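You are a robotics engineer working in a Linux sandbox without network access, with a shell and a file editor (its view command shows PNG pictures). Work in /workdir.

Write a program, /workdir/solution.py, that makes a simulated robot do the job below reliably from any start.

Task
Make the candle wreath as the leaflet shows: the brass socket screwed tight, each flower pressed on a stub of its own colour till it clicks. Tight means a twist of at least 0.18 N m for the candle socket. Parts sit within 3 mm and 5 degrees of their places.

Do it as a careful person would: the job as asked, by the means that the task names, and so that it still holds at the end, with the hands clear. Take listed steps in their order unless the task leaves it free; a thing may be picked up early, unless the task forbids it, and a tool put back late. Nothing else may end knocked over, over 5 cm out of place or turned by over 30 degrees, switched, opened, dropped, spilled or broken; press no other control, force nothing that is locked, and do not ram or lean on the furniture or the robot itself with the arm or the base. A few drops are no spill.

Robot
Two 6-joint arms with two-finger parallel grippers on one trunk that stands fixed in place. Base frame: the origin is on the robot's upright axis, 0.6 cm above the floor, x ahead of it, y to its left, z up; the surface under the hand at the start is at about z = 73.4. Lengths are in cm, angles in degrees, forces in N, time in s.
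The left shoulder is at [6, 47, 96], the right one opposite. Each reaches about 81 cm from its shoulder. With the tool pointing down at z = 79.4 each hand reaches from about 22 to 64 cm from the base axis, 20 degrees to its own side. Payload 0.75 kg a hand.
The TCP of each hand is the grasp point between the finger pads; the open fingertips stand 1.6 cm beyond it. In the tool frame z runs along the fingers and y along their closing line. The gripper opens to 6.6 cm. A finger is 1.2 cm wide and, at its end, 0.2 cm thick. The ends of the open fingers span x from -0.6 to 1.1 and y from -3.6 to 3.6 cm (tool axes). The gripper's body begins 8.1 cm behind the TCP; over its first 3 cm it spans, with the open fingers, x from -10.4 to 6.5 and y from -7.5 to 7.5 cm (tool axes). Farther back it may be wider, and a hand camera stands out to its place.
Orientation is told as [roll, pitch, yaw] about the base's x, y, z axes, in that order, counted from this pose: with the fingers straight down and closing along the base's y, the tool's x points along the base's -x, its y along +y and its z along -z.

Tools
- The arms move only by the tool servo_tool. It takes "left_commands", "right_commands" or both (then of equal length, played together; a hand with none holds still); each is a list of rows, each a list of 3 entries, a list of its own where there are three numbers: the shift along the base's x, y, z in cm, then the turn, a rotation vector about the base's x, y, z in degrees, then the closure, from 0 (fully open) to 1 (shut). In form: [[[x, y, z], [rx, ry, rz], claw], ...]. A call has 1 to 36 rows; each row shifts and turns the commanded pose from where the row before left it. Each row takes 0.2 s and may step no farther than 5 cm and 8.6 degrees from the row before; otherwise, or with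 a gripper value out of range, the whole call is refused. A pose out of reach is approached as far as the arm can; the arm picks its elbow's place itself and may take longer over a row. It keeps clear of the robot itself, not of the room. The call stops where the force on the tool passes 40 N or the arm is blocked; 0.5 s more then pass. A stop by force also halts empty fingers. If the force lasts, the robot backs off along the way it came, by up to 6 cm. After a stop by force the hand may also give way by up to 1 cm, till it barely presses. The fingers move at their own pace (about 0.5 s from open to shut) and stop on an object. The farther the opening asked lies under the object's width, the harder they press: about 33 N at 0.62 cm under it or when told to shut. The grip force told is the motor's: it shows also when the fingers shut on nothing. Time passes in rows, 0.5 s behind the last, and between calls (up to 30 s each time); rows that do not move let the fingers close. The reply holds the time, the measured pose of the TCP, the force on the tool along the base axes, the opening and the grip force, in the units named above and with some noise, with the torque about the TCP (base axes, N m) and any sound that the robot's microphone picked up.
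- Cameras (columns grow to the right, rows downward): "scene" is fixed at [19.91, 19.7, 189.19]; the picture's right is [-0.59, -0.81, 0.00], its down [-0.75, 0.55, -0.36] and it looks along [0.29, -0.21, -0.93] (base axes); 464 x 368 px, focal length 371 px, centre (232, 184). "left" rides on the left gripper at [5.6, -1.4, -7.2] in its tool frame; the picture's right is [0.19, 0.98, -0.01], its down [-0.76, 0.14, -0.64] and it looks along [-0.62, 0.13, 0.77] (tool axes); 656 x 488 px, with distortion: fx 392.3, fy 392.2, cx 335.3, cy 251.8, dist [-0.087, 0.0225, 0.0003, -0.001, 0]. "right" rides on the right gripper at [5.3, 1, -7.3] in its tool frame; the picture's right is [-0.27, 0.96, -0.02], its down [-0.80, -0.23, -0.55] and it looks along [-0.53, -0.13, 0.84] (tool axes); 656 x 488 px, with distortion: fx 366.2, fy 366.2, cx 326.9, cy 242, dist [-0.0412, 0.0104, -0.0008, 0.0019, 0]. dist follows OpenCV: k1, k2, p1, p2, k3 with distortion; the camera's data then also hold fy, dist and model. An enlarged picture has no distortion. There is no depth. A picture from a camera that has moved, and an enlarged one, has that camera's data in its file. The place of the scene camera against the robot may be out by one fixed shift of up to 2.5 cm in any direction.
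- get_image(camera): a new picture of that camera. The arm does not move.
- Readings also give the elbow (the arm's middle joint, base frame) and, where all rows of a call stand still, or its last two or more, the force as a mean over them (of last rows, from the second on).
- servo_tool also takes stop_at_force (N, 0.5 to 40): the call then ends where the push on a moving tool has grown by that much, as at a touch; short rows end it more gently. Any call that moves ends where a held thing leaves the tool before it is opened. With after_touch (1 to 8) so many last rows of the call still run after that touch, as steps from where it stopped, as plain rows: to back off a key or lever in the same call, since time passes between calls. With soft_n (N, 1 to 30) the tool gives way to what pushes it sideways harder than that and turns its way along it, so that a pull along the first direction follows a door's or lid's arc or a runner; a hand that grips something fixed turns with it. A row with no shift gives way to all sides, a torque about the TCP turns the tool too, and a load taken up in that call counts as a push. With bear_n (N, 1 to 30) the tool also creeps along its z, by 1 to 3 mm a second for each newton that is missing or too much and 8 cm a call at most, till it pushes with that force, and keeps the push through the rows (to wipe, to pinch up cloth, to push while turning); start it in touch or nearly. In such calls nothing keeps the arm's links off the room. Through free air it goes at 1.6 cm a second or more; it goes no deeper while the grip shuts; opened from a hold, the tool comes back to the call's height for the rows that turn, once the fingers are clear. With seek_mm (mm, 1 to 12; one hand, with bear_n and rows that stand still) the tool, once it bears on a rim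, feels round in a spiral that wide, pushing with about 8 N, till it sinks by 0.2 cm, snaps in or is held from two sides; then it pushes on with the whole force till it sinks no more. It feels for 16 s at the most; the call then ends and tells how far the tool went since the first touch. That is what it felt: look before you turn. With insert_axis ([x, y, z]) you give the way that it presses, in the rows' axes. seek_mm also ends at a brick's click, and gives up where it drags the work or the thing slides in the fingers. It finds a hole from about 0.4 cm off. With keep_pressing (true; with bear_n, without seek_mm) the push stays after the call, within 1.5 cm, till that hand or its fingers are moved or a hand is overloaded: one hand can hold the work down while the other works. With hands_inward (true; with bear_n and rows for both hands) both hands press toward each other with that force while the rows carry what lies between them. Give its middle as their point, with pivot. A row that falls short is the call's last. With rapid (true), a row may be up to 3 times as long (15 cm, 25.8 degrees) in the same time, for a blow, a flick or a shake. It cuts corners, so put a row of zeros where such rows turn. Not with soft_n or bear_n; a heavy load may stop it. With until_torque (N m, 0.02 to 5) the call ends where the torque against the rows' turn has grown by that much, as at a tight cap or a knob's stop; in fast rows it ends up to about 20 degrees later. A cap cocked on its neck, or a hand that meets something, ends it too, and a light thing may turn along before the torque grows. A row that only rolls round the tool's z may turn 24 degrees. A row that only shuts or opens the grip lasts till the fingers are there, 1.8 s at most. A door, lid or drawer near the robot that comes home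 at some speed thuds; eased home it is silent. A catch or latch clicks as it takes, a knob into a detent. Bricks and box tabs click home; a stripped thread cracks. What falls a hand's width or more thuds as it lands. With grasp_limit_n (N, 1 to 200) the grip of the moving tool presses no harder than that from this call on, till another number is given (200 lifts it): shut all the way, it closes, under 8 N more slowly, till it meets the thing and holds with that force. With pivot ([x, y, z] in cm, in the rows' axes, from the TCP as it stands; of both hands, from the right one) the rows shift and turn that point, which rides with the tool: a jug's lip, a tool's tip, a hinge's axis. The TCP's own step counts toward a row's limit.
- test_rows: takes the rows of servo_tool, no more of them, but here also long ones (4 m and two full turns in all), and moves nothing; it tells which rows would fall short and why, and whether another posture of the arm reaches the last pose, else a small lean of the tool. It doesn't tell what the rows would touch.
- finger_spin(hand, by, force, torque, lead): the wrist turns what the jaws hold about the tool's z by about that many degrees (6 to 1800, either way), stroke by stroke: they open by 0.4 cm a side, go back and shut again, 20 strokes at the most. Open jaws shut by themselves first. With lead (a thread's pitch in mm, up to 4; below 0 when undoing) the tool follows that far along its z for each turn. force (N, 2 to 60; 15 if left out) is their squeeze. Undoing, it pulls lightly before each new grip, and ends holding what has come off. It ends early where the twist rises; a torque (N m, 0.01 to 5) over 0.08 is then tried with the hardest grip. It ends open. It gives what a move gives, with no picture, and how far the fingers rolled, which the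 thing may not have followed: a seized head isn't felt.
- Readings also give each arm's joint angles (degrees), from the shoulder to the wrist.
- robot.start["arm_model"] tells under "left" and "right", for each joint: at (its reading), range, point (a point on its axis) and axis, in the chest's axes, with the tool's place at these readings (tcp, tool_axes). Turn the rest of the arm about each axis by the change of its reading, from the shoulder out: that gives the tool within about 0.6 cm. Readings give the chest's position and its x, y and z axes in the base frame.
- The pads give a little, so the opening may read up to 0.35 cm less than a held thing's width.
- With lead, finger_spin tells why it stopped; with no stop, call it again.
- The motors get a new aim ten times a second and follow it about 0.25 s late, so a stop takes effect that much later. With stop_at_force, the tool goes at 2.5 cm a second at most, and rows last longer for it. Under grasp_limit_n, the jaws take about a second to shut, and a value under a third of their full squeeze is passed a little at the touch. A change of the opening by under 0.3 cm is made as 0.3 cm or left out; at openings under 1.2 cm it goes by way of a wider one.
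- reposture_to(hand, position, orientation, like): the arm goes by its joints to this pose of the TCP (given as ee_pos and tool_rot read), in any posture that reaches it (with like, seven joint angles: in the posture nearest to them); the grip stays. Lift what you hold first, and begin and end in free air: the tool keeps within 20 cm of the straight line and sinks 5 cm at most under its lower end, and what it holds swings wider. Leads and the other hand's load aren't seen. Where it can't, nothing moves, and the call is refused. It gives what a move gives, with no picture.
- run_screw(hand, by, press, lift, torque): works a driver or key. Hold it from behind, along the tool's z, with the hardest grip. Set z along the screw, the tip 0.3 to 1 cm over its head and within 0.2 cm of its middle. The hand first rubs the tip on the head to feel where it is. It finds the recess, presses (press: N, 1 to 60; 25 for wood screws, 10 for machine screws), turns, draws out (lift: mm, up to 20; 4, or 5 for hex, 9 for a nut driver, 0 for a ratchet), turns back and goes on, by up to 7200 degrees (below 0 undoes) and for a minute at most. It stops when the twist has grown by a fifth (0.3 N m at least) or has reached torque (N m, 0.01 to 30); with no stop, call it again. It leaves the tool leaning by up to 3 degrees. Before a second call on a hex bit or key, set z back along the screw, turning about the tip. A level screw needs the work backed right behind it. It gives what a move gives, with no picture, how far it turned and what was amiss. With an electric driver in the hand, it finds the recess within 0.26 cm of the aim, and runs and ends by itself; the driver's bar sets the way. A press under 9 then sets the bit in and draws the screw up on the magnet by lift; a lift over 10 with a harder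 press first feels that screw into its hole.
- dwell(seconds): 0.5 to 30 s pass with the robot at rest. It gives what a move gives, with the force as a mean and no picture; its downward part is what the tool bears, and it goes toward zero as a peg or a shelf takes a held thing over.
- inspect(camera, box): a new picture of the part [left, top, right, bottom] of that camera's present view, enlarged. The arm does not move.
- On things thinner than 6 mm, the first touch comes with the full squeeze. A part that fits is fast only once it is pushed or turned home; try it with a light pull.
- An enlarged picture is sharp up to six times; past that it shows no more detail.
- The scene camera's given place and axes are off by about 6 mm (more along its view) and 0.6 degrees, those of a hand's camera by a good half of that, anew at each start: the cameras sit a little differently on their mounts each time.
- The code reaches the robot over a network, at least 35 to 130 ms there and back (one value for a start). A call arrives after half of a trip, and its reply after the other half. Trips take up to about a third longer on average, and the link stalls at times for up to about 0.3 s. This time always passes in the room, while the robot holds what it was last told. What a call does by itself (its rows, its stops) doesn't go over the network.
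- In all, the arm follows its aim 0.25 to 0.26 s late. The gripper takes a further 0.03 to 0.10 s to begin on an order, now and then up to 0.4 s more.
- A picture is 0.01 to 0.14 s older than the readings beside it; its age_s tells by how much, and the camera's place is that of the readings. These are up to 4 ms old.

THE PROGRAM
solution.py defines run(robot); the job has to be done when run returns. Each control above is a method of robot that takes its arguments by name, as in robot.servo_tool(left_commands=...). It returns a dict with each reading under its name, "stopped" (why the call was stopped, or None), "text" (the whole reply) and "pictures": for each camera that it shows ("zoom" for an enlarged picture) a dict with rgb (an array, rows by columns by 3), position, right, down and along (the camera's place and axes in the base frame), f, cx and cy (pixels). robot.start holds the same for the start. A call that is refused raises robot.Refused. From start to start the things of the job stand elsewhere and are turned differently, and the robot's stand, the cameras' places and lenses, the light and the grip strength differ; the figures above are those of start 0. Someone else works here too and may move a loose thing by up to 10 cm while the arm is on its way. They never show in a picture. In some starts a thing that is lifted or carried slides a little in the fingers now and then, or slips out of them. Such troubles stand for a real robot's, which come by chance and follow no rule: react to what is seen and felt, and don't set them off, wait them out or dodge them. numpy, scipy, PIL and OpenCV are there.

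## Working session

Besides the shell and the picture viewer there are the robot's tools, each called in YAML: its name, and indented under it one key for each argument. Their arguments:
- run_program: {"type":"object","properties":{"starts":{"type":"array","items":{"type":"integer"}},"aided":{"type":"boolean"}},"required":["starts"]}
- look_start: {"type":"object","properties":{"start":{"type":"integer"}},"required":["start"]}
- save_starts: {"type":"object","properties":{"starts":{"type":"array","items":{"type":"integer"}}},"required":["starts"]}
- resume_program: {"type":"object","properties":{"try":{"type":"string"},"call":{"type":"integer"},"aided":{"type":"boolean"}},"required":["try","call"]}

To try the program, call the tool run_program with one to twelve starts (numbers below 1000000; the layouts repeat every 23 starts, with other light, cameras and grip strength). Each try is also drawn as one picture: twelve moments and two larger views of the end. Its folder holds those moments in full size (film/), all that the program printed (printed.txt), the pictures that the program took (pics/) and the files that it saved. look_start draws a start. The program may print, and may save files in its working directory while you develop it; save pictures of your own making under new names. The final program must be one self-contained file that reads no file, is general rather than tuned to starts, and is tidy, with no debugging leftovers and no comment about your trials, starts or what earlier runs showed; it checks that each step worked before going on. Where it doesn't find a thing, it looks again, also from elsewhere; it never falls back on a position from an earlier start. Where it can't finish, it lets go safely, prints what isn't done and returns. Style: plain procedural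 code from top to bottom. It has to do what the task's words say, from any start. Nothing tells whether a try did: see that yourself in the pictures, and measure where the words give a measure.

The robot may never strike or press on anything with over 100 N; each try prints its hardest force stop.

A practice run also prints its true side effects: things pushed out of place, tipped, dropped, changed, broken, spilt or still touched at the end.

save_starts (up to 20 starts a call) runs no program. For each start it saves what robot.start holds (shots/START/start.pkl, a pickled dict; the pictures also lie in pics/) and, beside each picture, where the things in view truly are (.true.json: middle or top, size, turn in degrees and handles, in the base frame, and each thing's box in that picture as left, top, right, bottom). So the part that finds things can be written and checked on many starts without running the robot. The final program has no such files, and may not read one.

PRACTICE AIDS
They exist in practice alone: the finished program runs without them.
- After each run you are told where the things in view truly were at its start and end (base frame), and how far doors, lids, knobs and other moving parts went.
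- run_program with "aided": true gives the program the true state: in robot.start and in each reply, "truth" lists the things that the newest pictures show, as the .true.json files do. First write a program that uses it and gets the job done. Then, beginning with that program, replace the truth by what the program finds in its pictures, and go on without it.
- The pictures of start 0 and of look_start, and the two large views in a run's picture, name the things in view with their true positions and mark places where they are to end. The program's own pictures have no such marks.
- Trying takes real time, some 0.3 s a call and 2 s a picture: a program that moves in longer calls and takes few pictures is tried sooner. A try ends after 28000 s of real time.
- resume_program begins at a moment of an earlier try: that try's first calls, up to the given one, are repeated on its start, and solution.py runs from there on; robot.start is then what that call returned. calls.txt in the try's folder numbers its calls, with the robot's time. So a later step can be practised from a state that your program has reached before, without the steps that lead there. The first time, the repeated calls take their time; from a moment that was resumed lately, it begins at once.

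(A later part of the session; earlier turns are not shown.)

```bash
cd /workdir && cat src/45_room.py src/50_calibration.py
```

```text
# ---------------------------------------------------------------- keeping clear and looking

STAND = grid(np.arange(10, 20), np.arange(-68, 69)) + Z * 83.5


def ground(job, points, inset=0.0):
    """The height of the table, the board or the base under each point."""
    size = job["size"]
    on_board = np.all(np.abs(moved(inverse(job["board"]["pose"]), points)[..., :2]) < BOARD_HALF * size - inset, axis=-1)
    on_base = length((points - place(job["base"]["pose"]))[..., :2]) < BASE_RADIUS * size - inset
    return job["board"]["pose"][2, 3] + size * np.where(on_base, BASE_THICKNESS, (on_board - 1.0) * BOARD_THICKNESS)


def obstacles(job, arm, spare=()):
    """Points on the things in the room but the spared ones; for a given arm, on the other arm as well."""
    things = [thing for thing in job["things"] if not any(thing is each for each in (*spare, arm and arm["load"]))]
    clouds = [moved(thing["pose"], thing["solid"]["skin"]) for thing in things] + [job["clutter"], STAND]
    if arm:
        mate = other(job, arm)
        for piece, pose in (each for q in (mate["q"], *mate["booked"]) for each in arm_hulls(mate, q, mate["width"])):
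            a, b = piece["faces"].reshape(-1, 3), np.roll(piece["faces"], 1, axis=1).reshape(-1, 3)
            clouds.append(moved(pose, np.linspace(a, b, 6).reshape(-1, 3)))
    return cKDTree(np.concatenate(clouds))


def gap(job, hulls, tree, with_ground=True):
    """The least distance of convex pieces from the obstacles and the ground, up to 3 cm."""
    least = 3.0
    for piece, pose in hulls:
        corners = moved(pose, piece["corners"])
        middle = corners.mean(0)
        near = tree.data[tree.query_ball_point(middle, length(corners - middle).max() + least)]
        if len(near):
            planes = piece["planes"] @ inverse(pose)
            least = min(least, (near @ planes[:, :3].T + planes[:, 3]).max(1).min())
        if with_ground and corners[:, 2].min() < job["base"]["pose"][2, 3] + least:
            least = min(least, (corners[:, 2] - ground(job, corners)).min())
    return least


def clearance(job, arm, q, tree):
    hulls = arm_hulls(arm, q, max(arm["width"], OPENING * (1 - arm["claw"])))
    if arm["load"]:
        hulls.append((arm["load"]["hull"], tool_at(arm, q) @ arm["grip"]))
    return gap(job, hulls, tree)


def detours(start, goal):
    """Ways through joint space: straight, with the arm raised ever more, and then by way of other postures."""
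    yield [start, goal]
    lifts = [np.array([0, -rise, fold * rise, 0, 0, 0]) for rise in (3, 6, 10, 15, 22, 34, 50) for fold in (0, 0.6)]
    for lift in lifts:
        yield [start, start + lift, goal + lift, goal]
    chance = np.random.default_rng(0)
    for _ in range(60):
        one, two = chance.choice(lifts[:10], 2)
        between = (start + goal) / 2 + chance.uniform([-20, -50, -20, -40, -40, -60], [20, -10, 30, 40, 20, 60])
        yield [start, start + one, between, goal + two, goal]


def route(job, arm, goal):
    """A way to the goal that keeps well clear of everything, except where it begins and ends."""
    tree = obstacles(job, arm)
    first, last = clearance(job, arm, arm["q"], tree), clearance(job, arm, goal, tree)
    for margin, growth in ((2.0, 0.2), (1.0, 0.05), (0.2, 0.0)):
        for path in detours(arm["q"], goal):
            path[1:-1] = [np.clip(q, JOINTS_LOW, JOINTS_HIGH) for q in path[1:-1]]
            steps = np.concatenate([np.linspace(a, b, int(np.abs((b - a) * [1, 1, 0.8, 0.4, 0.4, 0.2]).max() / 1.5) + 2)[1:]
                                    for a, b in zip(path, path[1:])])
            if all(clearance(job, arm, q, tree) >= min(margin, first - 0.2 + growth * k, last - 0.4 + growth * (len(steps) - k))
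                   for k, q in enumerate(steps)):
                return path[1:]
    raise Trouble("no free way for the %s arm" % arm["hand"])


def travel(job, arm, goal):
    for _ in range(3):
        if glide(job, arm, route(job, arm, goal), 5.0 if arm["load"] else 7.0, rest=2):
            return
    raise Trouble("the %s arm is held up" % arm["hand"])


def at_work(arm):
    return np.abs(arm["q"] - parked(arm)).max() > 8


def park(job, arm):
    if at_work(arm):
        travel(job, arm, parked(arm))


def camera_view(job, arm):
    """What a hand's camera (or, with no arm, the scene camera) would see, without a new picture."""
    return dict(arm["lens"], pose=arm["tool"] @ arm["eye"]) if arm else job["scene"]


def picture(job, arm, box):
    taken = job["robot"].inspect(camera=arm["hand"] if arm else "scene", box=[int(edge) for edge in box])
    listen(job, taken)
    hulls = [each for limb in job["arms"] for each in arm_hulls(limb, limb["q"], limb["width"])[:4 if limb is arm else None]]
    screens = np.concatenate([moved(pose, piece["faces"]) for piece, pose in hulls])
    return dict(as_view(taken["pictures"]["zoom"]), pose=camera_view(job, arm)["pose"], screens=screens)


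def look(job, arm, middle=None, radius=0.0):
    """An undistorted picture, enlarged to a ball if one is given."""
    lens = camera_view(job, arm)
    size = np.array(lens["rgb"].shape[1::-1])
    if middle is None:
        return picture(job, arm, [0, 0, *size])
    half = size / 2 * np.clip(2.2 * lens["f"] * radius / length(middle - place(lens["pose"])) / size[1], 1 / 6, 1)
    centre = np.clip(project(lens, middle), half, size - half)
    return picture(job, arm, [*(centre - half), *(centre + half)])


def viewpoints(arm, target, distances):
    """Postures in which the hand's camera sees the target past the fingertips, and the ways it then looks."""
    ray = unit(FINGERTIP + X * 1.6 - place(arm["eye"]))
    level = turn_onto(ray, -Z)
    turns = np.array([turn(Z * bearing) @ turn(-Y * slant) @ turn(Z * roll) @ level for slant in range(10, 80, 10)
                      for bearing in range(0, 360, 15) for roll in range(0, 360, 30)])
    tools = np.concatenate([shift(target) @ turns @ shift(-place(arm["eye"]) - ray * far) for far in distances])
    q = reach(arm, tools)
    good = in_range(q) & (q[:, 2] > 32) & (q[:, 4] > 22) & (np.abs(q[:, 3]) < 100) & (np.abs(q[:, 5]) < 140)
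    return q[good], tools[good, :3, :3] @ ray


def scene_mosaic(job, zoom=4):
    """One enlarged picture of the whole work area."""
    lens = job["scene"]
    size = np.array(lens["rgb"].shape[1::-1])
    pixels = project(lens, grid(np.arange(*AREA_X), np.arange(*AREA_Y)) + Z * job["base"]["pose"][2, 3])
    rgb = np.zeros((size[1] * zoom, size[0] * zoom, 3), np.uint8)
    whole = dict(lens, rgb=rgb, f=lens["f"] * zoom, c=(lens["c"] + 0.5) * zoom - 0.5)
    for tile in np.unique(pixels[in_picture(lens, pixels)] * zoom // size, axis=0):
        part = picture(job, None, [*(tile * size / zoom), *((tile + 1) * size / zoom)])
        factor = whole["f"] / part["f"]
        onto = np.c_[np.eye(2) * factor, whole["c"] - factor * part["c"]]
        (left, top), (right, bottom) = (tile * size).astype(int), ((tile + 1) * size).astype(int)
        spread = cv2.warpAffine(part["rgb"], onto, rgb.shape[1::-1], borderMode=cv2.BORDER_REPLICATE)
        rgb[top:bottom, left:right] = spread[top:bottom, left:right]
        whole["screens"] = part["screens"]
    return whole


# ---------------------------------------------------------------- finding the base and calibrating on it

AREA_X, AREA_Y, ROUGH_HEIGHT = (20, 90), (-68, 68), 76.3
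ROUGH_MIDDLE = np.array([np.mean(AREA_X), np.mean(AREA_Y), ROUGH_HEIGHT])
ZERO_SPREAD, EYE_SPREAD, MOUNT_SPREAD = [1, 0.5, 0.5, 3, 1.5, 2], [0.3, 0.3] + [0.6] * 4, [0.3] * 6


def find_disc(view, sizes, middle):
    """The base's middle and size in a scene picture, sought around a point at its height."""
    shifts = grid(np.arange(-22, 22, 0.4), np.arange(-32, 32, 0.4))
    coarse = close_up(view, middle + shifts, BASE_RADIUS, 2.5)
    scores = np.array([sweep(coarse, scaled(base_disc(), size), shift(middle), shifts) for size in sizes])
    i, j = np.unravel_index(scores.argmax(), scores.shape)
    pose = fit(scaled(base_disc(), sizes[i]), shift(middle + shifts[j]), [view], [1, 1, 0, 0, 0, 0, 0.03], reach=0.8)[0]
    return place(pose), sizes[i] * length(pose[:3, 0])


def find_turn(solid, pose, views):
    """The base's pose, however it is turned: the stubs tell that but for eighths of a turn, and the slot tells the rest."""
    near = [close_up(view, moved(pose, solid["skin"][::5]), 1, 5) for view in views]
    yaw = max(range(-44, 45, 2), key=lambda yaw: sum(sweep(view, solid, pose @ turn(Z * yaw), patch(0.4, 0.2)) for view in near).max())
    found = fit(solid, pose @ turn(Z * yaw), views, [1, 1, 0, 0, 0, 3])[0]
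    steps = np.arange(0, 360, 45)
    scores = np.array([[shown(view, solid, found @ turn(Z * step)) for view in views] for step in steps])
    if scores.max() < SHOWN:
        raise Trouble("the base is not in sight")
    return found @ turn(Z * steps[np.argmax(scores.sum(1) - np.abs(wrapped(yaw + steps)) / 20000)])


def sighting(arm, view, solid, pose, spread, reach):
    """A solid's pose against a hand's camera, with the weights of its six figures."""
    frame = shift(place(pose) - place(view["pose"])) @ view["pose"]
    for each in (reach, reach / 2):
        pose, shares, doubt = fit(solid, pose, [view], spread, frame, each)
    weights = np.linalg.cholesky(np.linalg.inv(doubt + np.diag([0.015] * 3 + [0.04] * 3) ** 2)).T
    return {"arm": arm, "read": arm["read"], "seen": inverse(view["pose"]) @ pose, "weights": weights, "share": shares[0]}


def sight_base(job, arm, view):
    base, eye = job["base"], place(view["pose"])
    coarse = close_up(view, moved(base["pose"], base["solid"]["skin"]), 7, 4)
    shifts = patch(6, 0.25) @ view["pose"][:3, :3].T
    way = place(base["pose"]) - eye
    rolled = [turn(unit(way) * roll, eye) @ base["pose"] for roll in (-5, -2.5, 0, 2.5, 5)]
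    scores = np.array([sweep(coarse, base["solid"], pose, shifts) for pose in rolled])
    i, j = np.unravel_index(scores.argmax(), scores.shape)
    pose = turn_onto(way, way + shifts[j], eye) @ rolled[i]
    return dict(sighting(arm, view, base["solid"], pose, [2, 2, 2, 4, 4, 4], 1.2), size=job["size"])


def adjust(job, sightings):
    """Find the joints' zeros, the seats of arms and cameras and the base's pose and size from sightings."""
    spread = np.r_[3, 3, 3, 5, 0.05, (ZERO_SPREAD + EYE_SPREAD + MOUNT_SPREAD) * 2]
    first_pose, first_size = job["base"]["pose"], job["size"]

    def misses(state):
        values = state * spread
        job["base"]["pose"], job["size"] = first_pose @ standing(values[:3], values[3]), first_size + values[4]
        for arm, (zero, eye, mount) in zip(job["arms"], values[5:].reshape(2, 3, 6)):
            arm.update(zero=zero, eye=arm["told_eye"] @ twist(eye), mount=SHOULDERS[arm["hand"]] @ twist(mount))
        rows = [state]
        for each in sightings:
            arm, target = each["arm"], np.eye(4)
            if "size" in each:
                target = inverse(tool_at(arm, each["read"] + arm["zero"])) @ job["base"]["pose"]
            due = inverse(arm["eye"]) @ target
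            off = place(due) - place(each["seen"]) * job["size"] / each.get("size", job["size"])
            rows.append(each["weights"] @ np.r_[off, turn_vector(due @ inverse(each["seen"]))])
        return np.concatenate(rows)

    left = misses(least_squares(misses, np.zeros(len(spread)), loss="soft_l1", f_scale=3, x_scale="jac").x)
    job["base"]["solid"] = scaled(base_solid(), job["size"])
    return np.median(np.abs(left[len(spread):]))


def calibrate(job):
    """Each hand looks at its own fingers and, from widely differing postures, at the base."""
    sightings = []
    for arm in job["arms"]:
        postures = viewpoints(arm, place(job["base"]["pose"]), (24, 33, 42))[0]
        tree = obstacles(job, arm)
        chosen = []
        apart = length(postures - np.median(postures, axis=0))
        while len(chosen) < 9 and apart.max() > 0:
            q = postures[apart.argmax()]
            free = clearance(job, arm, q, tree) >= 3 and tool_at(arm, q)[2, 3] > ROUGH_HEIGHT + 14
            chosen += [q] * int(free)
            apart = np.minimum(apart, length((postures - q) * [3, 2, 2, 1, 1, 0.7]) * (1 if free else 1e6))
        while chosen:
            q = chosen.pop(np.argmin([np.abs(q - arm["q"]).max() for q in chosen]))
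            set_jaws(arm, OPENING - 2.4 * (len(chosen) % 3 == 1))
            try:
                travel(job, arm, q)
            except Trouble:
                continue
            view = look(job, arm)
            sightings.append(sight_base(job, arm, view))
            bare = dict(view, screens=view["screens"][:0])
            sightings.append(sighting(arm, bare, fingertips(arm["width"]), arm["tool"], [0.5] * 3 + [1] * 3, 1.0))
        park(job, arm)
    sightings = [each for each in sightings if each["share"] > 0.55]
    if sum("size" in each for each in sightings) < 12 or adjust(job, sightings) > 2:
        raise Trouble("the cameras could not be calibrated on the base")
    take_readings(job, job["reply"])


def new_thing(kind, solid, pose):
    return {"kind": kind, "solid": solid, "pose": pose, "hull": hull(outermost(solid["faces"].reshape(-1, 3)))}


def lay_out_board(job, pose):
    job["board"].update(new_thing("board", scaled(board_fittings(), job["size"]), pose))
    job["leaflet"].update(new_thing("leaflet", leaflet_solid(), pose))


def new_job(robot):
    job = {"robot": robot, "arms": [new_arm(robot, hand) for hand in SIDES], "board": {}, "leaflet": {},
           "scene": as_view(robot.start["pictures"]["scene"]), "base": {"pose": shift(Z * ROUGH_HEIGHT)}, "heard": "",
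           "trying": [], "failed": [], "clutter": grid(np.arange(*AREA_X), np.arange(*AREA_Y)) + Z * (ROUGH_HEIGHT + 11)}
    job["things"] = [job["base"], job["board"], job["leaflet"]]
    take_readings(job, robot.start)
    return job


def begin(job):
    """Fold the arms away, find the base and bring both arms and all cameras into one frame."""
    for arm in job["arms"]:
        glide(job, arm, [raised(arm, arm["q"], 9), parked(arm)], rest=2)
    mosaic = scene_mosaic(job, 3)
    middle, job["size"] = find_disc(mosaic, np.arange(0.84, 1.12, 0.02), ROUGH_MIDDLE)
    solid = scaled(base_solid(), job["size"])
    pose = find_turn(solid, shift(middle), [mosaic])
    job["base"].update(new_thing("base", solid, pose))
    lay_out_board(job, pose @ shift(-Z * BASE_THICKNESS * job["size"]))
    calibrate(job)
    job["kit"] = kit(job["size"])
    job["base"].update(job["kit"]["base"], pose=job["base"]["pose"], lift=0)
    down = shift(-Z * BASE_THICKNESS * job["size"])
    lay_out_board(job, job["base"]["pose"] @ down)
    mosaic = scene_mosaic(job)
    whole = joined([job["base"]["solid"], posed(scaled(board_solid(), job["size"]), down)])
    seen = standing(on_level(mosaic, project(mosaic, place(pose)), job["base"]["pose"][2, 3]), heading(pose[:3, 0]))
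    for reach in (1.0, 0.4):
        seen = fit(whole, seen, [mosaic], [2, 2, 2, 0.5, 0.5, 0.5], reach=reach, expected=job["base"]["pose"])[0]
    mosaic["pose"] = job["scene"]["pose"] = job["base"]["pose"] @ inverse(seen) @ mosaic["pose"]
    return mosaic
```

```bash
cd /workdir && cat src/60_grips.py src/62_finding.py
```

```text
# ---------------------------------------------------------------- planning grips
# A hold is where the fingers may close on a part: middle, closing line, width and how poor a hold it is.
# A grip is a tool pose in the part's frame. A part's "likes" are the turns that leave it looking the same.

PAD = np.array([0.33, 0.0, 1.1])
HOVER, LIFT, REGRIP_COST = 4.0, 3.0, 7.0
BETWEEN_HANDS, ASIDE = [[31, 0], [31, 0], [31, 0], [33, 18], [33, -18]], [[33, 28], [33, -28]]


def grips_on(solid, holds, size):
    grips = []
    for middle, across, width, poor in holds:
        upright = shift(np.multiply(middle, size))
        upright[:3, :3] = np.transpose([np.cross(across, -Z), across, -Z])
        for lean in np.arange(0, 360, 7.5):
            tool = upright @ turn(Y * lean) @ shift(-PAD)
            skin = moved(inverse(tool), solid["skin"])
            skin[:, 1] = np.abs(skin[:, 1]) - width * size / 2
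            if min((skin @ piece["planes"][:, :3].T + piece["planes"][:, 3]).max(1).min() for piece in FINGERS[1]) > -0.1:
                grips += [(upright @ turn(Y * lean) @ turn(Z * roll) @ shift(-PAD), width * size, poor) for roll in (0, 180)]
    return dict(zip(("grips", "widths", "poor"), map(np.array, zip(*grips))))


def kit(size):
    """For each kind of part: its solid, its grips, its likes and the ways it can rest on a table."""
    spins = [turn(Z * angle) for angle in range(0, 360, 15)]
    over = turn(X * 180, Z * CHIMNEY_HEIGHT * size / 2)
    flower = [(Z * 2.3, Y, 3.85, 0), (Z * 0.7, Y, 1.8, 3)], spins, [-Z, X * 1.8 - Z, X, Z]
    kinds = {
        "ring": (ring_solid(), [(Z * 0.7, Y, 5.81, 0), (Z * 0.95, Y, 5.81, 0.5)], spins, [-Z, Z, X]),
        "socket": (socket_solid(), [(X * PAD[0] / size + Z * 2.3, Y, 3.09, 0.5), (Z * 2.5, Y, 3.09, 0), (Z * 1.7, Y, 3.09, 0.5)],
                   spins[::2], [-Z, X, Z]),
        "base": (base_solid(), [(Z * 0.9 - X * SLOT_OUT, Y, 3.17, 0)], spins[:1], [-Z]),
        "arc": (arc_solid(), [((toward(angle) - X) * STUB_CIRCLE + Z * 1.1, toward(angle), 3.62, (angle / 20) ** 2)
                              for angle in range(-32, 33, 8)], spins[:1], [-Z]),
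        "pink flower": (flower_solid("pink"), *flower),
        "yellow flower": (flower_solid("yellow"), *flower),
        "bow": (bow_solid(), [(Z * 3.0, Y, 1.2, 0)] + [([0, y, 3.38], X, 6.0, 2) for y in (-0.25, 0.25)],
                spins[::12], [-Z, Y]),
        "candle": (candle_solid(), [(Z * z, Y, 2.21, abs(z - 4.2) / 3) for z in (3.2, 4.2, 5.2)], spins, [-Z, X]),
        "chimney": (chimney_solid(), [(Z * z, Y, 5.0, abs(z - 6.5) / 3) for z in (5.2, 6.5, 8, 9.3)],
                    spins + [over @ spin for spin in spins], [-Z, X])}
    made = {}
    for kind, (solid, holds, likes, downs) in kinds.items():
        solid = scaled(solid, size)
        middle = solid["skin"].mean(0)
        rests = [turn_onto(down + 1e-9 * X, -Z) @ shift(-middle) for down in downs]
        rests = [shift(-Z * moved(rest, solid["faces"])[..., 2].min()) @ rest for rest in rests]
        made[kind] = dict(new_thing(kind, solid, None), likes=np.array(likes), rests=rests, middle=middle,
                          radius=length(solid["skin"] - middle).max(), **grips_on(solid, holds, size))
    return made


def middle_of(part, pose=None):
    return moved(part["pose"] if pose is None else pose, part["middle"])


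def strain(q, tools):
    """How awkward these postures are: a straight elbow or wrist, a rolled forearm or a leaning hand."""
    lean = np.degrees(np.arccos(np.clip(-tools[..., 2, 2], -1, 1)))
    cost = ((np.maximum(50 - q[..., 2], 0) / 14) ** 2 + (np.maximum(40 - q[..., 4], 0) / 16) ** 2 + (q[..., 3] / 70) ** 2
            + (q[..., 5] / 130) ** 2 + (lean / 35) ** 2 + (tools[..., 2, 1] / 0.3) ** 2)
    return np.where(in_range(q), cost, np.inf)


def options(arm, part, pose, lift, extra):
    """The grips with which an arm reaches a part at this pose: their numbers, tool poses and costs."""
    tools = (pose @ part["likes"])[:, None] @ part["grips"]
    extra = np.broadcast_to(extra, len(part["grips"]))
    like, grip = np.nonzero((tools[..., 2, 2] < -0.3) & (np.abs(tools[..., 2, 1]) < 0.4) & np.isfinite(extra))
    tools = tools[like, grip]
    cost = np.max([strain(reach(arm, each), each) for each in (tools, shift(Z * lift) @ tools)], axis=0) + extra[grip]
    good = np.isfinite(cost) & in_range(reach(arm, tools @ shift(-Z * HOVER)))
    return grip[good], tools[good], cost[good]


def room_for(job, arm, tool, width, lift, around, itself):
    """What it costs for lack of room to come to this grip, leave it and lift it, and the best opening for that."""
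    way_in = reach(arm, np.array([tool @ shift(-Z * back) for back in (0, HOVER / 2, HOVER)]))
    way_in = [*way_in, raised(arm, way_in[-1], 2.5), raised(arm, way_in[-1])]
    way_up = reach(arm, np.array([shift(Z * up) @ tool for up in (lift / 2, lift)]))
    checks = [(q, around) for q in (*way_in, *way_up)] + [(q, itself) for q in way_in]
    best = np.inf, OPENING
    if all(gap(job, arm_hulls(arm, q, 0)[4:], tree) > 0.9 for q, tree in checks):
        for opening in np.minimum(width + np.array([2.0, 1.3, 0.7]), OPENING):
            cost = (min(width + 2, OPENING) - opening) ** 2
            fingers = [each for q in (*way_in, *way_up) for each in arm_hulls(arm, q, opening)[:4]]
            if cost < best[0] and gap(job, fingers[:4 * len(way_in)], itself) > 0.12:
                room = gap(job, fingers, around, False)
                best = min(best, (cost + 8 * max(0.8 - room, 0) ** 2 if room > 0.12 else np.inf, opening))
    return best


def cheapest_chain(job, part, stops, goals, extra, spare=()):
    """The cheapest carries that take a part to one of the goals, by way of any of the stops.

    Each stop and goal is a pose with the height from which it is entered and a cost. extra is what each
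    grip costs on top at a goal. The spared things do not count as obstacles. Tool poses like those at
    which this step has already failed cost more.
    """
    stations, count = [(part["pose"], part.get("lift", LIFT), 0)] + stops + goals, len(part["grips"])
    found = [(k * count, s, *options(arm, part, pose, lift, extra if s > len(stops) else 0))
             for k, arm in enumerate(job["arms"]) for s, (pose, lift, _) in enumerate(stations)]
    key = np.concatenate([first + grip for first, _, grip, _, _ in found])
    at = np.concatenate([np.full(len(grip), s) for _, s, grip, _, _ in found])
    tools = np.concatenate([each[3] for each in found])
    cost = np.concatenate([each[4] + stations[each[1]][2] for each in found]) + (part["poor"][key % count] + REGRIP_COST) / 2
    for tool in job["failed"]:
        cost += 4 * np.exp(-(((tools - tool) / [0.4, 0.4, 0.4, 3]) ** 2).sum((1, 2)))
    around, openings = obstacles(job, None, [part, *spare]), {}
    for _ in range(1500):
        left = np.where(np.arange(len(stations)) > len(stops), 0.0, np.inf)
        for _ in range(4):
            held = np.full(2 * count, np.inf)
            np.minimum.at(held, key, cost + left[at])
            np.minimum.at(left, at, cost + held[key])
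        if not np.isfinite(left[0]):
            break
        chain = []
        while not chain or at[chain[-1]] <= len(stops):
            chain.append(np.where(at == (at[chain[-1]] if chain else 0), cost + held[key], np.inf).argmin())
            chain.append(np.where(key == key[chain[-1]], cost + left[at], np.inf).argmin())
        fresh = set(chain) - set(openings)
        for i in fresh:
            (pose, lift, _), width = stations[at[i]], part["widths"][key[i] % count]
            cramped, openings[i] = room_for(job, job["arms"][key[i] // count], tools[i], width, lift, around,
                                            cKDTree(moved(pose, part["solid"]["skin"])))
            cost[i] += cramped
        if not fresh:
            return left[0], [{"arm": job["arms"][key[i] // count], "width": part["widths"][key[i] % count],
                              "grip": inverse(part["pose"]) @ tools[i], "wide": openings[i], "loose": openings[j],
                              "goal": tools[j] @ inverse(tools[i]) @ part["pose"]} for i, j in zip(chain[::2], chain[1::2])]
    return np.inf, []


def free_spots(job, part, wishes):
    """Free places on the table in front of the board, near those wished for and out of the base's way."""
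    spots = grid(np.arange(26, 50), np.arange(-40, 41))
    spots[:, 2] = ground(job, spots).min()
    margin = -moved(inverse(job["board"]["pose"]), spots)[:, 0] - BOARD_HALF[0] * job["size"]
    berth = length((spots - place(job["berth"]))[:, :2]) - BASE_RADIUS * job["size"]
    room = np.min([obstacles(job, None, [part]).query(spots + Z)[0], margin + 2, berth], axis=0) - part["radius"]
    chosen = []
    for wish in wishes:
        cost = length(spots[:, :2] - wish) / 3 - np.minimum(room, 6)
        best = np.where(room > 2.5, cost, np.inf).argmin()
        chosen += [spots[best]] * int(room[best] > 2.5)
        room[length(spots - spots[best]) < 5] = 0
    return chosen


def resting_poses(model, step=15):
    """The ways a part can rest at the origin; each with whether it then lies on its usual face."""
    return [(turn(Z * yaw) @ rest, face == 0) for face, rest in enumerate(model["rests"])
            for yaw in range(0, 360 if abs(rest[2, 2]) < 0.99 else 360 // len(model["likes"]), step)]


def table_stops(job, part, wishes):
    return [(shift(spot) @ pose, LIFT, 0 if usual else 1.5) for spot in free_spots(job, part, wishes)
            for pose, usual in resting_poses(part)]


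def plan(job, part, goals, extra=0.0, spare=()):
    """The cost and the carries that bring a part to one of the goals, putting it down in between if need be."""
    cost, carries = cheapest_chain(job, part, [], goals, extra, spare)
    if cost < 2 * REGRIP_COST + 2:
        return cost, carries
    return cheapest_chain(job, part, table_stops(job, part, BETWEEN_HANDS), goals, extra, spare)


# ---------------------------------------------------------------- finding the loose parts
# A hue is red against green, green against blue and lightness, on a log scale and measured from the board's grey.

HUES = {"brass": ([0.15, 0.78, 0.1], [0.19, 0.4, 1.1]), "foot": ([0.15, 0.78, 0.1], [0.19, 0.4, 1.1]),
        "green": ([-0.42, 0.4, -0.4], [0.17, 0.3, 0.8]), "pink": ([0.36, -0.25, 0.3], [0.15, 0.15, 0.6]),
        "yellow": ([0.05, 0.8, 0.25], [0.11, 0.33, 0.55]), "purple": ([0.3, -0.7, -0.1], [0.15, 0.27, 0.7]),
        "cream": ([0.03, 0.14, 0.4], [0.1, 0.15, 0.5]), "glass": ([-0.13, 0.04, 0.1], [0.13, 0.26, 0.6])}
CLEARLY_SEEN = 0.54


def hue_at(view, points):
    rgb = sample(view["rgb"], project(view, points))
    return np.log(rgb + np.float32(8)) @ np.float32([[1, 0, 1 / 3], [-1, 1, 1 / 3], [0, -1, 1 / 3]]) - view.get("grey", 0)


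def balanced(job, view):
    """The view with the hue that the board has in it."""
    points = moved(job["board"]["pose"], grid(np.arange(-12, 13), np.arange(-38, 39)))
    points = points[in_picture(view, project(view, points)) & (ground(job, points) < points[:, 2] + 0.5)]
    points = points[~hidden(place(view["pose"]), points, view["screens"])]
    return dict(view, grey=np.median(hue_at(view, points), axis=0) if len(points) > 60 else job["mosaic"]["grey"])


def likeness(view, points, paint):
    """How much the picture looks like this paint at these points, from 0 to 1."""
    usual, spread = np.float32(HUES[paint])
    return np.exp(-0.5 * ((hue_at(view, points) - usual) ** 2 @ spread ** -2))


def match(view, solid, pose, shifts):
    """How well a solid's outline and paint agree with a picture, for each of these shifts."""
    eye = moved(inverse(pose), place(view["pose"]))
    names = np.array(PAINTS)[solid["paint"]]
    i = np.flatnonzero(((unit(eye - solid["skin"]) * solid["normal"]).sum(1) > 0.2) & (names != "other"))
    i = i[::len(i) // 50 + 1]
    i = i[~hidden(eye, solid["skin"][i], solid["faces"])]
    points = moved(pose, solid["skin"][i])[:, None] + shifts
    colour = sum(likeness(view, points[names[i] == name], name).sum(0) for name in set(names[i])) / max(len(i), 1)
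    return sweep(view, solid, pose, shifts) * np.minimum(colour / 0.6, 1)


def rub_out(view, things):
    """Take what these things cover out of a close-up."""
    covered = np.zeros(view["rgb"].shape[:2], np.uint8)
    for thing in things:
        pixels = project(view, moved(thing["pose"], thing["solid"]["faces"]))
        for corners in pixels[np.abs(pixels).max((1, 2)) < 1e4]:
            cv2.fillConvexPoly(covered, corners.round().astype(np.int32), 1)
    near = cv2.dilate(covered, np.ones((3, 3), np.uint8))
    return dict(view, rgb=view["rgb"] * (1 - covered)[..., None], ways=view["ways"] * (1 - near)[..., None])


def candidates(view, spots, model, count):
    """The likeliest resting poses for one kind of part, each with whether it lies on its usual face."""
    paint = max(HUES, key=lambda name: np.sum(model["solid"]["paint"] == PAINTS.index(name)))
    spots = spots[likeness(view, patch(1.4, 0.7)[:, None] + spots + Z * 1.5, paint).mean(0) > 0.12]
    tiles, found = spots[:, :2] // 9, []
    for tile in np.unique(tiles, axis=0):
        here = spots[np.all(tiles == tile, axis=1)]
        for pose, usual in resting_poses(model, 10 if model["radius"] > 5 else 15):
            scores = match(view, model["solid"], shift(here.mean(0)) @ pose, here - here.mean(0))
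            for _ in range(3):
                found.append((scores.max(), shift(here[scores.argmax()]) @ pose, usual))
                scores[length(here - here[scores.argmax()]) < 2.5] = 0
    chosen = []
    for score, pose, usual in sorted(found, key=lambda each: -each[0]):
        alike = [each for each, _ in chosen if length(middle_of(model, pose) - middle_of(model, each)) < 3]
        if score > 0.1 and len(chosen) < count and all(abs(each[2, 2] - pose[2, 2]) > 0.1 for each in alike):
            chosen.append((pose, usual))
    return chosen


def overlap(one, two):
    def within(a, b):
        planes = b["hull"]["planes"] @ inverse(b["pose"]) @ a["pose"]
        return np.mean((a["solid"]["skin"] @ planes[:, :3].T + planes[:, 3]).max(1) < 0)
    return within(one, two) + within(two, one) > 0.25


def loose_parts(job):
    return [thing for thing in job["things"][3:] if "seat" not in thing]


def fitted_parts(job):
    return [thing for thing in job["things"] if "seat" in thing]


def missing(job, kind):
    return (4 if kind == "arc" or "flower" in kind else 1) - sum(thing["kind"] == kind for thing in job["things"])


def grounded(job, solid, pose, view):
    """The pose, shifted along the line of sight till the solid just touches the ground."""
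    ray = moved(pose, solid["skin"]).mean(0) - place(view["pose"])
    points = moved(pose, solid["edge"])
    return shift(-ray / ray[2] * np.percentile(points[:, 2] - ground(job, points, 0.6), 2)) @ pose


def find_parts(job, view):
    """Add the missing parts that a view shows to the things in the room."""
    spots = grid(np.arange(*AREA_X, 0.35), np.arange(*AREA_Y, 0.35))
    spots[:, 2] = ground(job, spots)
    spots = spots[in_picture(view, project(view, spots))]
    coarse, fine = (rub_out(close_up(view, spots, 6, detail), job["things"][1:]) for detail in (6, 10))
    busy = sample(cv2.GaussianBlur(length(coarse["ways"]) ** 2, (0, 0), 1.5 * coarse["per_cm"]), project(coarse, spots + Z * 1.5))
    rated = []
    for model in (model for kind, model in job["kit"].items() if missing(job, kind)):
        likely = spots[busy > (0.06 if model["kind"] == "chimney" else 0.22)]
        for pose, usual in candidates(coarse, likely, model, 3 * missing(job, model["kind"]) + 6):
            for tilt in (0, 8) if model["kind"] in ("arc", "ring", "bow") else (0,):
                found = fit(model["solid"], pose, [view], [0.5, 0.5, 0, tilt, tilt, 6], shift(middle_of(model, pose)), 0.5)[0]
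                found = grounded(job, model["solid"], found, view)
                score = match(fine, model["solid"], found, np.zeros((1, 3)))[0]
                if score > (0.5 if model["kind"] in ("ring", "socket", "candle", "chimney") else 0.36):
                    rated.append(dict(model, pose=found, score=score + 0.08 * usual - 0.006 * tilt))
    for part in sorted(rated, key=lambda each: -each["score"]):
        if missing(job, part["kind"]) and not any(overlap(part, each) for each in loose_parts(job)):
            job["things"].append(part)


def find_clutter(job, view):
    """Points on a mound over whatever else covers the table."""
    spots = grid(np.arange(*AREA_X), np.arange(AREA_Y[0] - 12, AREA_Y[1] + 12)).reshape(AREA_X[1] - AREA_X[0], -1, 3)
    spots[..., 2] = ground(job, spots)
    view = rub_out(close_up(view, spots.reshape(-1, 3), 1, 2), job["things"])
    hue = hue_at(view, spots)
    table = (spots[..., 2] == spots[..., 2].min()) & (hue[..., 2] > -2)
    strange = table & (length((hue - np.median(hue[table], axis=0)) * [1, 0.6, 0]) > 0.12)
    depth = ndimage.distance_transform_edt(ndimage.binary_fill_holes(ndimage.binary_opening(strange, iterations=2)))
    return (spots + Z * np.minimum(depth, 6)[..., None])[depth > 0]


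def forget_doubtful(job):
    """Strike the loose parts that are not seen clearly from the things in the room, and tell their places."""
    places = [middle_of(part) for part in loose_parts(job) if part["score"] < CLEARLY_SEEN]
    job["things"] = [thing for thing in job["things"] if "seat" in thing or thing.get("score", 1) >= CLEARLY_SEEN]
    return places


def look_around(job, places):
    """Seek the missing parts with the hands' cameras, first at these places and then all over the table."""
    for target in [*places, *(grid([38, 62], [-48, -24, 0, 24, 48]) + Z * job["board"]["pose"][2, 3])]:
        if not any(missing(job, kind) for kind in job["kit"]):
            return
        arm = nearest_arm(job, target)
        park(job, other(job, arm))
        postures, ways = viewpoints(arm, target, (36,))
        tree = obstacles(job, arm)
        order = np.argsort(ways[:, 2] + length(postures[:, 3::2]) / 400)
        for q in [q for q in postures[order[:30]] if clearance(job, arm, q, tree) >= 3][:1]:
            travel(job, arm, q)
            find_parts(job, balanced(job, look(job, arm)))


def survey(job, mosaic, unsettled=None):
    """Find the base, the loose parts that are no longer where they were, and what else is in the way."""
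    base = job["base"]
    job["mosaic"] = mosaic = balanced(job, mosaic)
    middle = find_disc(mosaic, [job["size"]], place(base["pose"]))[0]
    solid = assembly(job, job["kit"].keys() - {"chimney"})[0]
    put_base(job, find_turn(solid, standing(middle, heading(base["pose"][:3, 0])), [mosaic]))
    for part in loose_parts(job):
        near = close_up(mosaic, moved(part["pose"], part["solid"]["skin"]), 1, 10)
        part["score"] = 0 if part is unsettled else match(near, part["solid"], part["pose"], patch(0.3, 0.06)).max()
    forget_doubtful(job)
    find_parts(job, mosaic)
    look_around(job, forget_doubtful(job))
    job["clutter"] = find_clutter(job, mosaic)
```

```bash
cd /workdir && cat src/65_watching.py src/70_handling.py
```

```text
# ---------------------------------------------------------------- watching the work


def among(job, view, *things):
    """The view, with everything else that may hide these things."""
    others = [moved(each["pose"], each["solid"]["faces"]) for each in job["things"]
              if not any(each is thing for thing in things) and each["kind"] != "chimney"]
    return dict(view, screens=np.concatenate([view["screens"]] + others))


def refit(job, part, views, spread, frame=None, reach=0.5):
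    """Refine a part's pose on these views and tell how clearly each of them shows it."""
    clear = [among(job, view, part) for view in views]
    pose = fit(part["solid"], part["pose"], clear, spread, frame, reach)[0]
    if len(part["likes"]) > 12:
        pose = pose @ turn(-Z * turn_vector(inverse(part["pose"]) @ pose)[2])
    part["pose"] = pose
    return np.array([shown(view, part["solid"], pose) for view in clear])


def guess(job, part, views, about, turns, shifts):
    """Turn and shift a part in all these ways and keep the one that the views show best; small ones are likelier."""
    skin = moved(part["pose"], part["solid"]["skin"])
    near = [close_up(among(job, view, part), skin, 3, 9) for view in views]
    poses = [turn(each, about) @ part["pose"] for each in turns]
    scores = np.array([np.mean([sweep(view, part["solid"], pose, shifts) for view in near], axis=0) for pose in poses])
    scores -= length(np.array(turns))[:, None] / 250 + length(shifts) / 15
    i, j = np.unravel_index(scores.argmax(), scores.shape)
    if length(turns[i]) > 0 or length(shifts[j]) > 0.45:
        part["pose"] = shift(shifts[j]) @ poses[i]


def take_post(job, arm, points, spare=None):
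    """Bring a hand's camera where it sees these points from the side and across the other hand's view."""
    target, mate = points.mean(0), other(job, arm)
    postures, ways = viewpoints(arm, target, (19, 24, 30, 38))
    theirs = unit((target - place(mate["tool"] @ mate["eye"])) * [1, 1, 0])
    screens = np.concatenate([moved(pose, piece["faces"]) for piece, pose in arm_hulls(mate, mate["q"], mate["width"])])
    screens = among(job, {"screens": screens}, spare)["screens"]
    cost = (3 * (unit(ways * [1, 1, 0]) @ theirs) ** 2 + 6 * (ways[:, 2] + 0.45) ** 2 + np.linspace(0, 1.2, len(ways))
            + (postures[:, 3] / 150) ** 2 + (postures[:, 5] / 150) ** 2)
    tree, found = obstacles(job, arm), []
    for i in np.argsort(cost):
        if len(found) < 60 and clearance(job, arm, postures[i], tree) >= 2.9:
            found.append((cost[i] + 5 * hidden(place(tool_at(arm, postures[i]) @ arm["eye"]), points, screens).mean(), i))
    for _, i in sorted(found)[:3]:
        try:
            return travel(job, arm, postures[i])
        except Trouble:
            continue
    raise Trouble("the %s hand finds no place to look from" % arm["hand"])


def put_base(job, pose):
    job["base"]["pose"] = pose
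    for part in fitted_parts(job):
        if not any(part is arm["load"] for arm in job["arms"]):
            part["pose"] = pose @ part["seat"]


def assembly(job, kinds):
    """The base with its finished parts of these kinds as one solid, and the things that make it up."""
    parts = [part for part in fitted_parts(job) if part["kind"] in kinds and "finished" in part]
    return joined([job["base"]["solid"]] + [posed(part["solid"], part["seat"]) for part in parts]), [job["base"], *parts]


def watch(job, middle, radius, turned=False):
    """The hands nearby look at a place on the base. The base is measured anew and each camera is placed against it."""
    views = [look(job, arm, middle, radius) for arm in job["arms"] if at_work(arm)]
    solid, things = assembly(job, ("ring", "socket", "arc"))
    clear = [among(job, view, *things) for view in views]
    pose = find_turn(solid, job["base"]["pose"], clear) if turned else job["base"]["pose"]
    poses = [fit(solid, pose, clear, [0.4, 0.4, 0, 0, 0, 1.5], shift(middle), reach, 15)[0] for reach in (0.2, 0.8)]
    scores = np.array([[shown(view, solid, pose) for view in clear] for pose in poses])
    best = scores.sum(1).argmax()
    if scores[best].max() < 1.5 * SHOWN:
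        raise Trouble("the base is not where it was")
    put_base(job, poses[best])
    solid, things = assembly(job, ("ring", "socket"))
    seen = [fit(solid, poses[best], [among(job, view, *things)], [0.1] * 3 + [0.3] * 3, shift(middle), 0.2)[0] for view in views]
    return [dict(view, pose=poses[best] @ inverse(each) @ view["pose"]) for view, each in zip(views, seen)]


# ---------------------------------------------------------------- picking up and putting down

SQUEEZE, DRAG = {"chimney": 14}, 5.0


def measure_load(job, arm, views):
    """Measure how the load sits in the fingers. A flower is squashed along their closing line."""
    part, pad = arm["load"], arm["tool"] @ shift(PAD)
    if "flower" in part["kind"]:
        across = arm["grip"][1, :3]
        squash = np.eye(4)
        squash[:3, :3] -= np.outer(across, across) * np.clip((3.86 - arm["width"] / job["size"]) / 4.46, 0, 0.3)
        part["solid"] = posed(job["kit"][part["kind"]]["solid"], squash)
    axes = [pad[:3, 1]] + [Z] * (part["kind"] == "arc")
    guess(job, part, views, place(pad), [axis * angle for axis in axes for angle in range(-32, 33, 8)],
          patch(1.2, 0.15)[:, [0, 2, 1]] @ pad[:3, :3].T)
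    for reach in (0.6, 0.2):
        scores = refit(job, part, views, [0.3, 0.1, 0.3, 3, 6, 3], pad, reach)
    if scores.max() < SHOWN:
        raise Trouble("the %s is not seen in the fingers" % part["kind"])
    arm["grip"] = inverse(arm["tool"]) @ part["pose"]


def look_at_load(job, arm):
    measure_load(job, arm, [look(job, arm, middle_of(arm["load"]), arm["load"]["radius"] + 1.2)])


def measure_resting(job, part, views, about):
    """Measure where a part lies. On the base, by a peg or across the board's edge its height and tilt are open."""
    skin = moved(part["pose"], part["solid"]["skin"])
    levels = np.array([ground(job, skin, inset) for inset in (-0.6, 0.6)])
    fittings = cKDTree(moved(job["board"]["pose"], job["board"]["solid"]["skin"]))
    uneven = np.ptp(levels) > 0 or levels.max() > job["board"]["pose"][2, 3] + 0.5 or fittings.query(skin)[0].min() < 0.6
    guess(job, part, views, about, [Z * angle for angle in (-8, 0, 8)], patch(1.5, 0.15))
    spread = [0.5, 0.5, 0.4, 4, 4, 4] if uneven and part is not job["base"] else [0.5, 0.5, 0.08, 0.3, 0.3, 4]
    if refit(job, part, views, spread, shift(about), 0.6)[-1] < SHOWN:
        raise Trouble("the %s is not where it was" % part["kind"])


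def grasp(job, part, carry):
    """Look at a part from above and from nearby, and shut the fingers on it unless it lies too far off the plan."""
    arm, grip, planned = carry["arm"], carry["grip"], part["pose"] @ carry["grip"]
    job["trying"] = [planned]
    park(job, other(job, arm))
    set_jaws(arm, carry["wide"])
    travel(job, arm, raised(arm, reach(arm, part["pose"] @ grip @ shift(-Z * HOVER))))
    views = []
    for back in (HOVER, 1.5):
        pad = moved(part["pose"] @ grip, PAD)
        views.append(look(job, arm, (pad + middle_of(part)) / 2, part["radius"] + 2))
        measure_resting(job, part, views, pad)
        off = untwist(inverse(planned) @ part["pose"] @ grip)
        if length(off[:3]) > 0.9 or length(off[3:]) > 7:
            return False
        move(job, arm, part["pose"] @ grip @ shift(-Z * back))
    for back in (0.6, 0):
        move(job, arm, part["pose"] @ grip @ shift(-Z * back))
    if length(moved(arm["tool"], PAD) - moved(part["pose"] @ grip, PAD)) > 0.7:
        raise Trouble("the fingers do not get round the %s" % part["kind"])
    work_jaws(job, arm, 0, SQUEEZE.get(part["kind"], 200))
    if not 0.55 * carry["width"] < arm["width"] < carry["width"] + 0.6:
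        raise Trouble("the fingers have missed the %s" % part["kind"])
    arm["load"], arm["grip"] = part, inverse(arm["tool"]) @ part["pose"]
    arm["grip"][1, 3] -= moved(arm["grip"] @ grip, PAD)[1]
    return True


def pick_up(job, part, carry):
    arm = carry["arm"]
    if not grasp(job, part, carry):
        return False
    move(job, arm, shift(Z * part.pop("lift", LIFT)) @ arm["tool"])
    look_at_load(job, arm)
    return True


def open_hand(job, arm, opening):
    """Stop pressing, without turning the wrist back, and open the fingers."""
    part, arm["load"] = arm["load"], None
    if part:
        part["solid"] = job["kit"][part["kind"]]["solid"]
    glide(job, arm, [np.r_[arm["q"][:5], arm["aim"][5] + arm["zero"][5]]], learn=0)
    work_jaws(job, arm, opening)


def withdraw(job, arm):
    path = [q for q in reach(arm, line(arm["tool"], arm["tool"] @ shift(-Z * HOVER), 0.7)) if in_range(q, 5)] or [arm["q"]]
    glide(job, arm, path + [raised(arm, path[-1])], 1.5, 1)


def tool_for(arm, pose, height=0.0):
    """The tool pose that holds the load at a height over this pose."""
    return shift(Z * height) @ pose @ inverse(arm["grip"])


def height_over(part, pose):
    return part["pose"][2, 3] - pose[2, 3]


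def lower(job, arm, pose, top, bottom, step):
    """Lower the load over a pose from one height to another, or till it bears on something."""
    free = arm["force"][2]
    for height in np.arange(top - step, bottom - 0.9, -step):
        move(job, arm, tool_for(arm, pose, height), learn=0)
        left = height_over(arm["load"], pose)
        if left < bottom or left - height > 0.8 or (left - height > 0.2 and arm["force"][2] - free > 3.5):
            return


def bring_over(job, arm, pose, height):
    job["trying"] = [tool_for(arm, pose)]
    q = reach(arm, tool_for(arm, pose, height))
    if not in_range(q, 3):
        raise Trouble("the %s sits too far askew in the fingers" % arm["load"]["kind"])
    travel(job, arm, q)


def put_down(job, arm, pose, opening):
    """Put the load down; by feel alone where the camera does not make it out."""
    bring_over(job, arm, pose, LIFT)
    try:
        look_at_load(job, arm)
        heights = (1.2, 0.6, 0.25)
    except Trouble:
        heights = (LIFT,)
    for height in heights:
        move(job, arm, tool_for(arm, pose, height))
    lower(job, arm, pose, heights[-1], 0.05, 0.25)
    open_hand(job, arm, opening)
    withdraw(job, arm)


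def unload(job, arm):
    """Put the load down on a free spot, tilted as it is now unless a small turn stands it on a face."""
    part = arm["load"]
    down = part["pose"][:3, :3] @ -max((rest @ like for rest in part["rests"] for like in part["likes"]),
                                      key=lambda rest: rest[2, :3] @ part["pose"][2, :3])[2, :3]
    tree = obstacles(job, arm)
    for pose in (turn_onto(down, -Z) @ part["pose"], turn_onto(arm["tool"][:3, 2], -Z) @ part["pose"]):
        pose = shift(-middle_of(part, pose) * [1, 1, 0] - Z * moved(pose, part["solid"]["skin"])[:, 2].min()) @ pose
        poses = np.array([standing(spot, yaw) @ pose for spot in free_spots(job, part, BETWEEN_HANDS) for yaw in range(0, 360, 15)])
        tools = poses.reshape(-1, 4, 4) @ inverse(arm["grip"])
        cost = strain(reach(arm, tools), tools)
        for i in np.argsort(cost)[:np.isfinite(cost).sum()]:
            if gap(job, arm_hulls(arm, reach(arm, tools[i]), OPENING), tree) > -0.1:
                return put_down(job, arm, poses[i], OPENING)
    raise Trouble("there is no place to put the %s down" % part["kind"])


def clear_hands(job):
    """Let go safely and fold both arms away."""
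    for arm in sorted(job["arms"], key=lambda each: each["claw"]):
        part, arm["booked"] = arm["load"], []
        if part and part is not job["base"] and "seat" not in part:
            unload(job, arm)
        elif part or clearance(job, arm, arm["q"], obstacles(job, None)) < 2:
            open_hand(job, arm, min(arm["width"] + 1.5, OPENING))
            withdraw(job, arm)
        park(job, arm)
        set_jaws(arm, OPENING)


def find_again(job, part):
    """Look the table over for a part that has rolled, tipped or turned."""
    clear_hands(job)
    survey(job, scene_mosaic(job), part)
    found = [each for each in loose_parts(job) if each["kind"] == part["kind"]]
    if not found:
        raise Trouble("the %s is not in sight" % part["kind"])
    return min(found, key=lambda each: length(middle_of(each) - middle_of(part)))


def fetch(job, parts, goals, extra=0.0, depth=0):
    """Pick up one of these parts with a grip that takes it to a goal, moving others out of the way if need be."""
    for _ in range(9):
        (_, carries), part = min(((plan(job, part, goals, extra), part) for part in parts), key=lambda each: each[0][0])
        if carries:
            if pick_up(job, part, carries[0]):
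                if len(carries) == 1:
                    return carries[0]
                put_down(job, carries[0]["arm"], carries[0]["goal"], carries[0]["loose"])
                if abs(part["pose"][2, 2]) < 0.9:
                    part = find_again(job, part)
        elif not make_room(job, part, goals, extra, depth):
            draw_nearer(job, part, depth)
            part = find_again(job, part)
        parts = [part]
    raise Trouble("the %s cannot be brought into a fit grip" % part["kind"])


def set_aside(job, part, depth=0):
    if depth > 2:
        raise Trouble("the %s is hemmed in" % part["kind"])
    carry = fetch(job, [part], table_stops(job, part, ASIDE), 0.0, depth + 1)
    put_down(job, carry["arm"], carry["goal"], carry["loose"])


def room_left(job, hulls, part):
    return gap(job, hulls, cKDTree(moved(part["pose"], part["solid"]["skin"])), False)


def make_room(job, part, goals, extra, depth):
    """Set aside the neighbour that keeps the hand from a part. Tells whether there is one."""
    others = [each for each in loose_parts(job) if each is not part]
    carries = plan(job, part, goals, extra, others)[1] if others else []
    if carries:
        arm, tool = carries[0]["arm"], part["pose"] @ carries[0]["grip"]
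        hulls = [each for back in (0, HOVER) for each in arm_hulls(arm, reach(arm, tool @ shift(-Z * back)), carries[0]["wide"])]
        set_aside(job, min(others, key=lambda each: room_left(job, hulls, each)), depth)
    return bool(carries)


def draw_nearer(job, part, depth):
    """Set the shut fingertips on a part that no grip reaches, on an arc into a hole, and drag it toward the shoulder."""
    arm = nearest_arm(job, middle_of(part))
    way = unit((middle_of(part) - place(arm["mount"])) * [1, 1, 0])
    for each in loose_parts(job):
        if each is not part and room_left(job, [(part["hull"], shift(-way * far) @ part["pose"]) for far in (2, DRAG)], each) < 1:
            set_aside(job, each, depth)
    spots = [moved(inverse(part["pose"]), [*middle_of(part)[:2], moved(part["pose"], part["solid"]["skin"])[:, 2].max()])]
    if part["kind"] == "arc":
        spots = [((toward(angle) - X) * STUB_CIRCLE + Z * 1.9) * job["size"] for angle in (-22.5, 22.5)]
    spot = min(spots, key=lambda each: moved(part["pose"], each) @ way)
    hands = [turn(Z * heading(way)) @ turn(-Y * lean) @ FINGERS_DOWN @ shift(-FINGERTIP - X * 0.4) for lean in range(20, 51, 3)]
    hand = next((each for each in hands if in_range(reach(arm, shift(moved(part["pose"], spot) + way) @ each))), hands[-1])
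    park(job, other(job, arm))
    travel(job, arm, reach(arm, shift(moved(part["pose"], spot) + Z * 5 - way * 2) @ hand))
    measure_resting(job, part, [look(job, arm, middle_of(part), part["radius"] + 2)], middle_of(part))
    set_jaws(arm, 0)
    for offset in (Z * 1.2, Z * 0.5, -Z * 0.7, -Z * 0.7 - way * DRAG, Z * 5 - way * DRAG):
        move(job, arm, shift(moved(part["pose"], spot) + offset) @ hand, 0.4, 0.7 * (offset[2] > 0))
```

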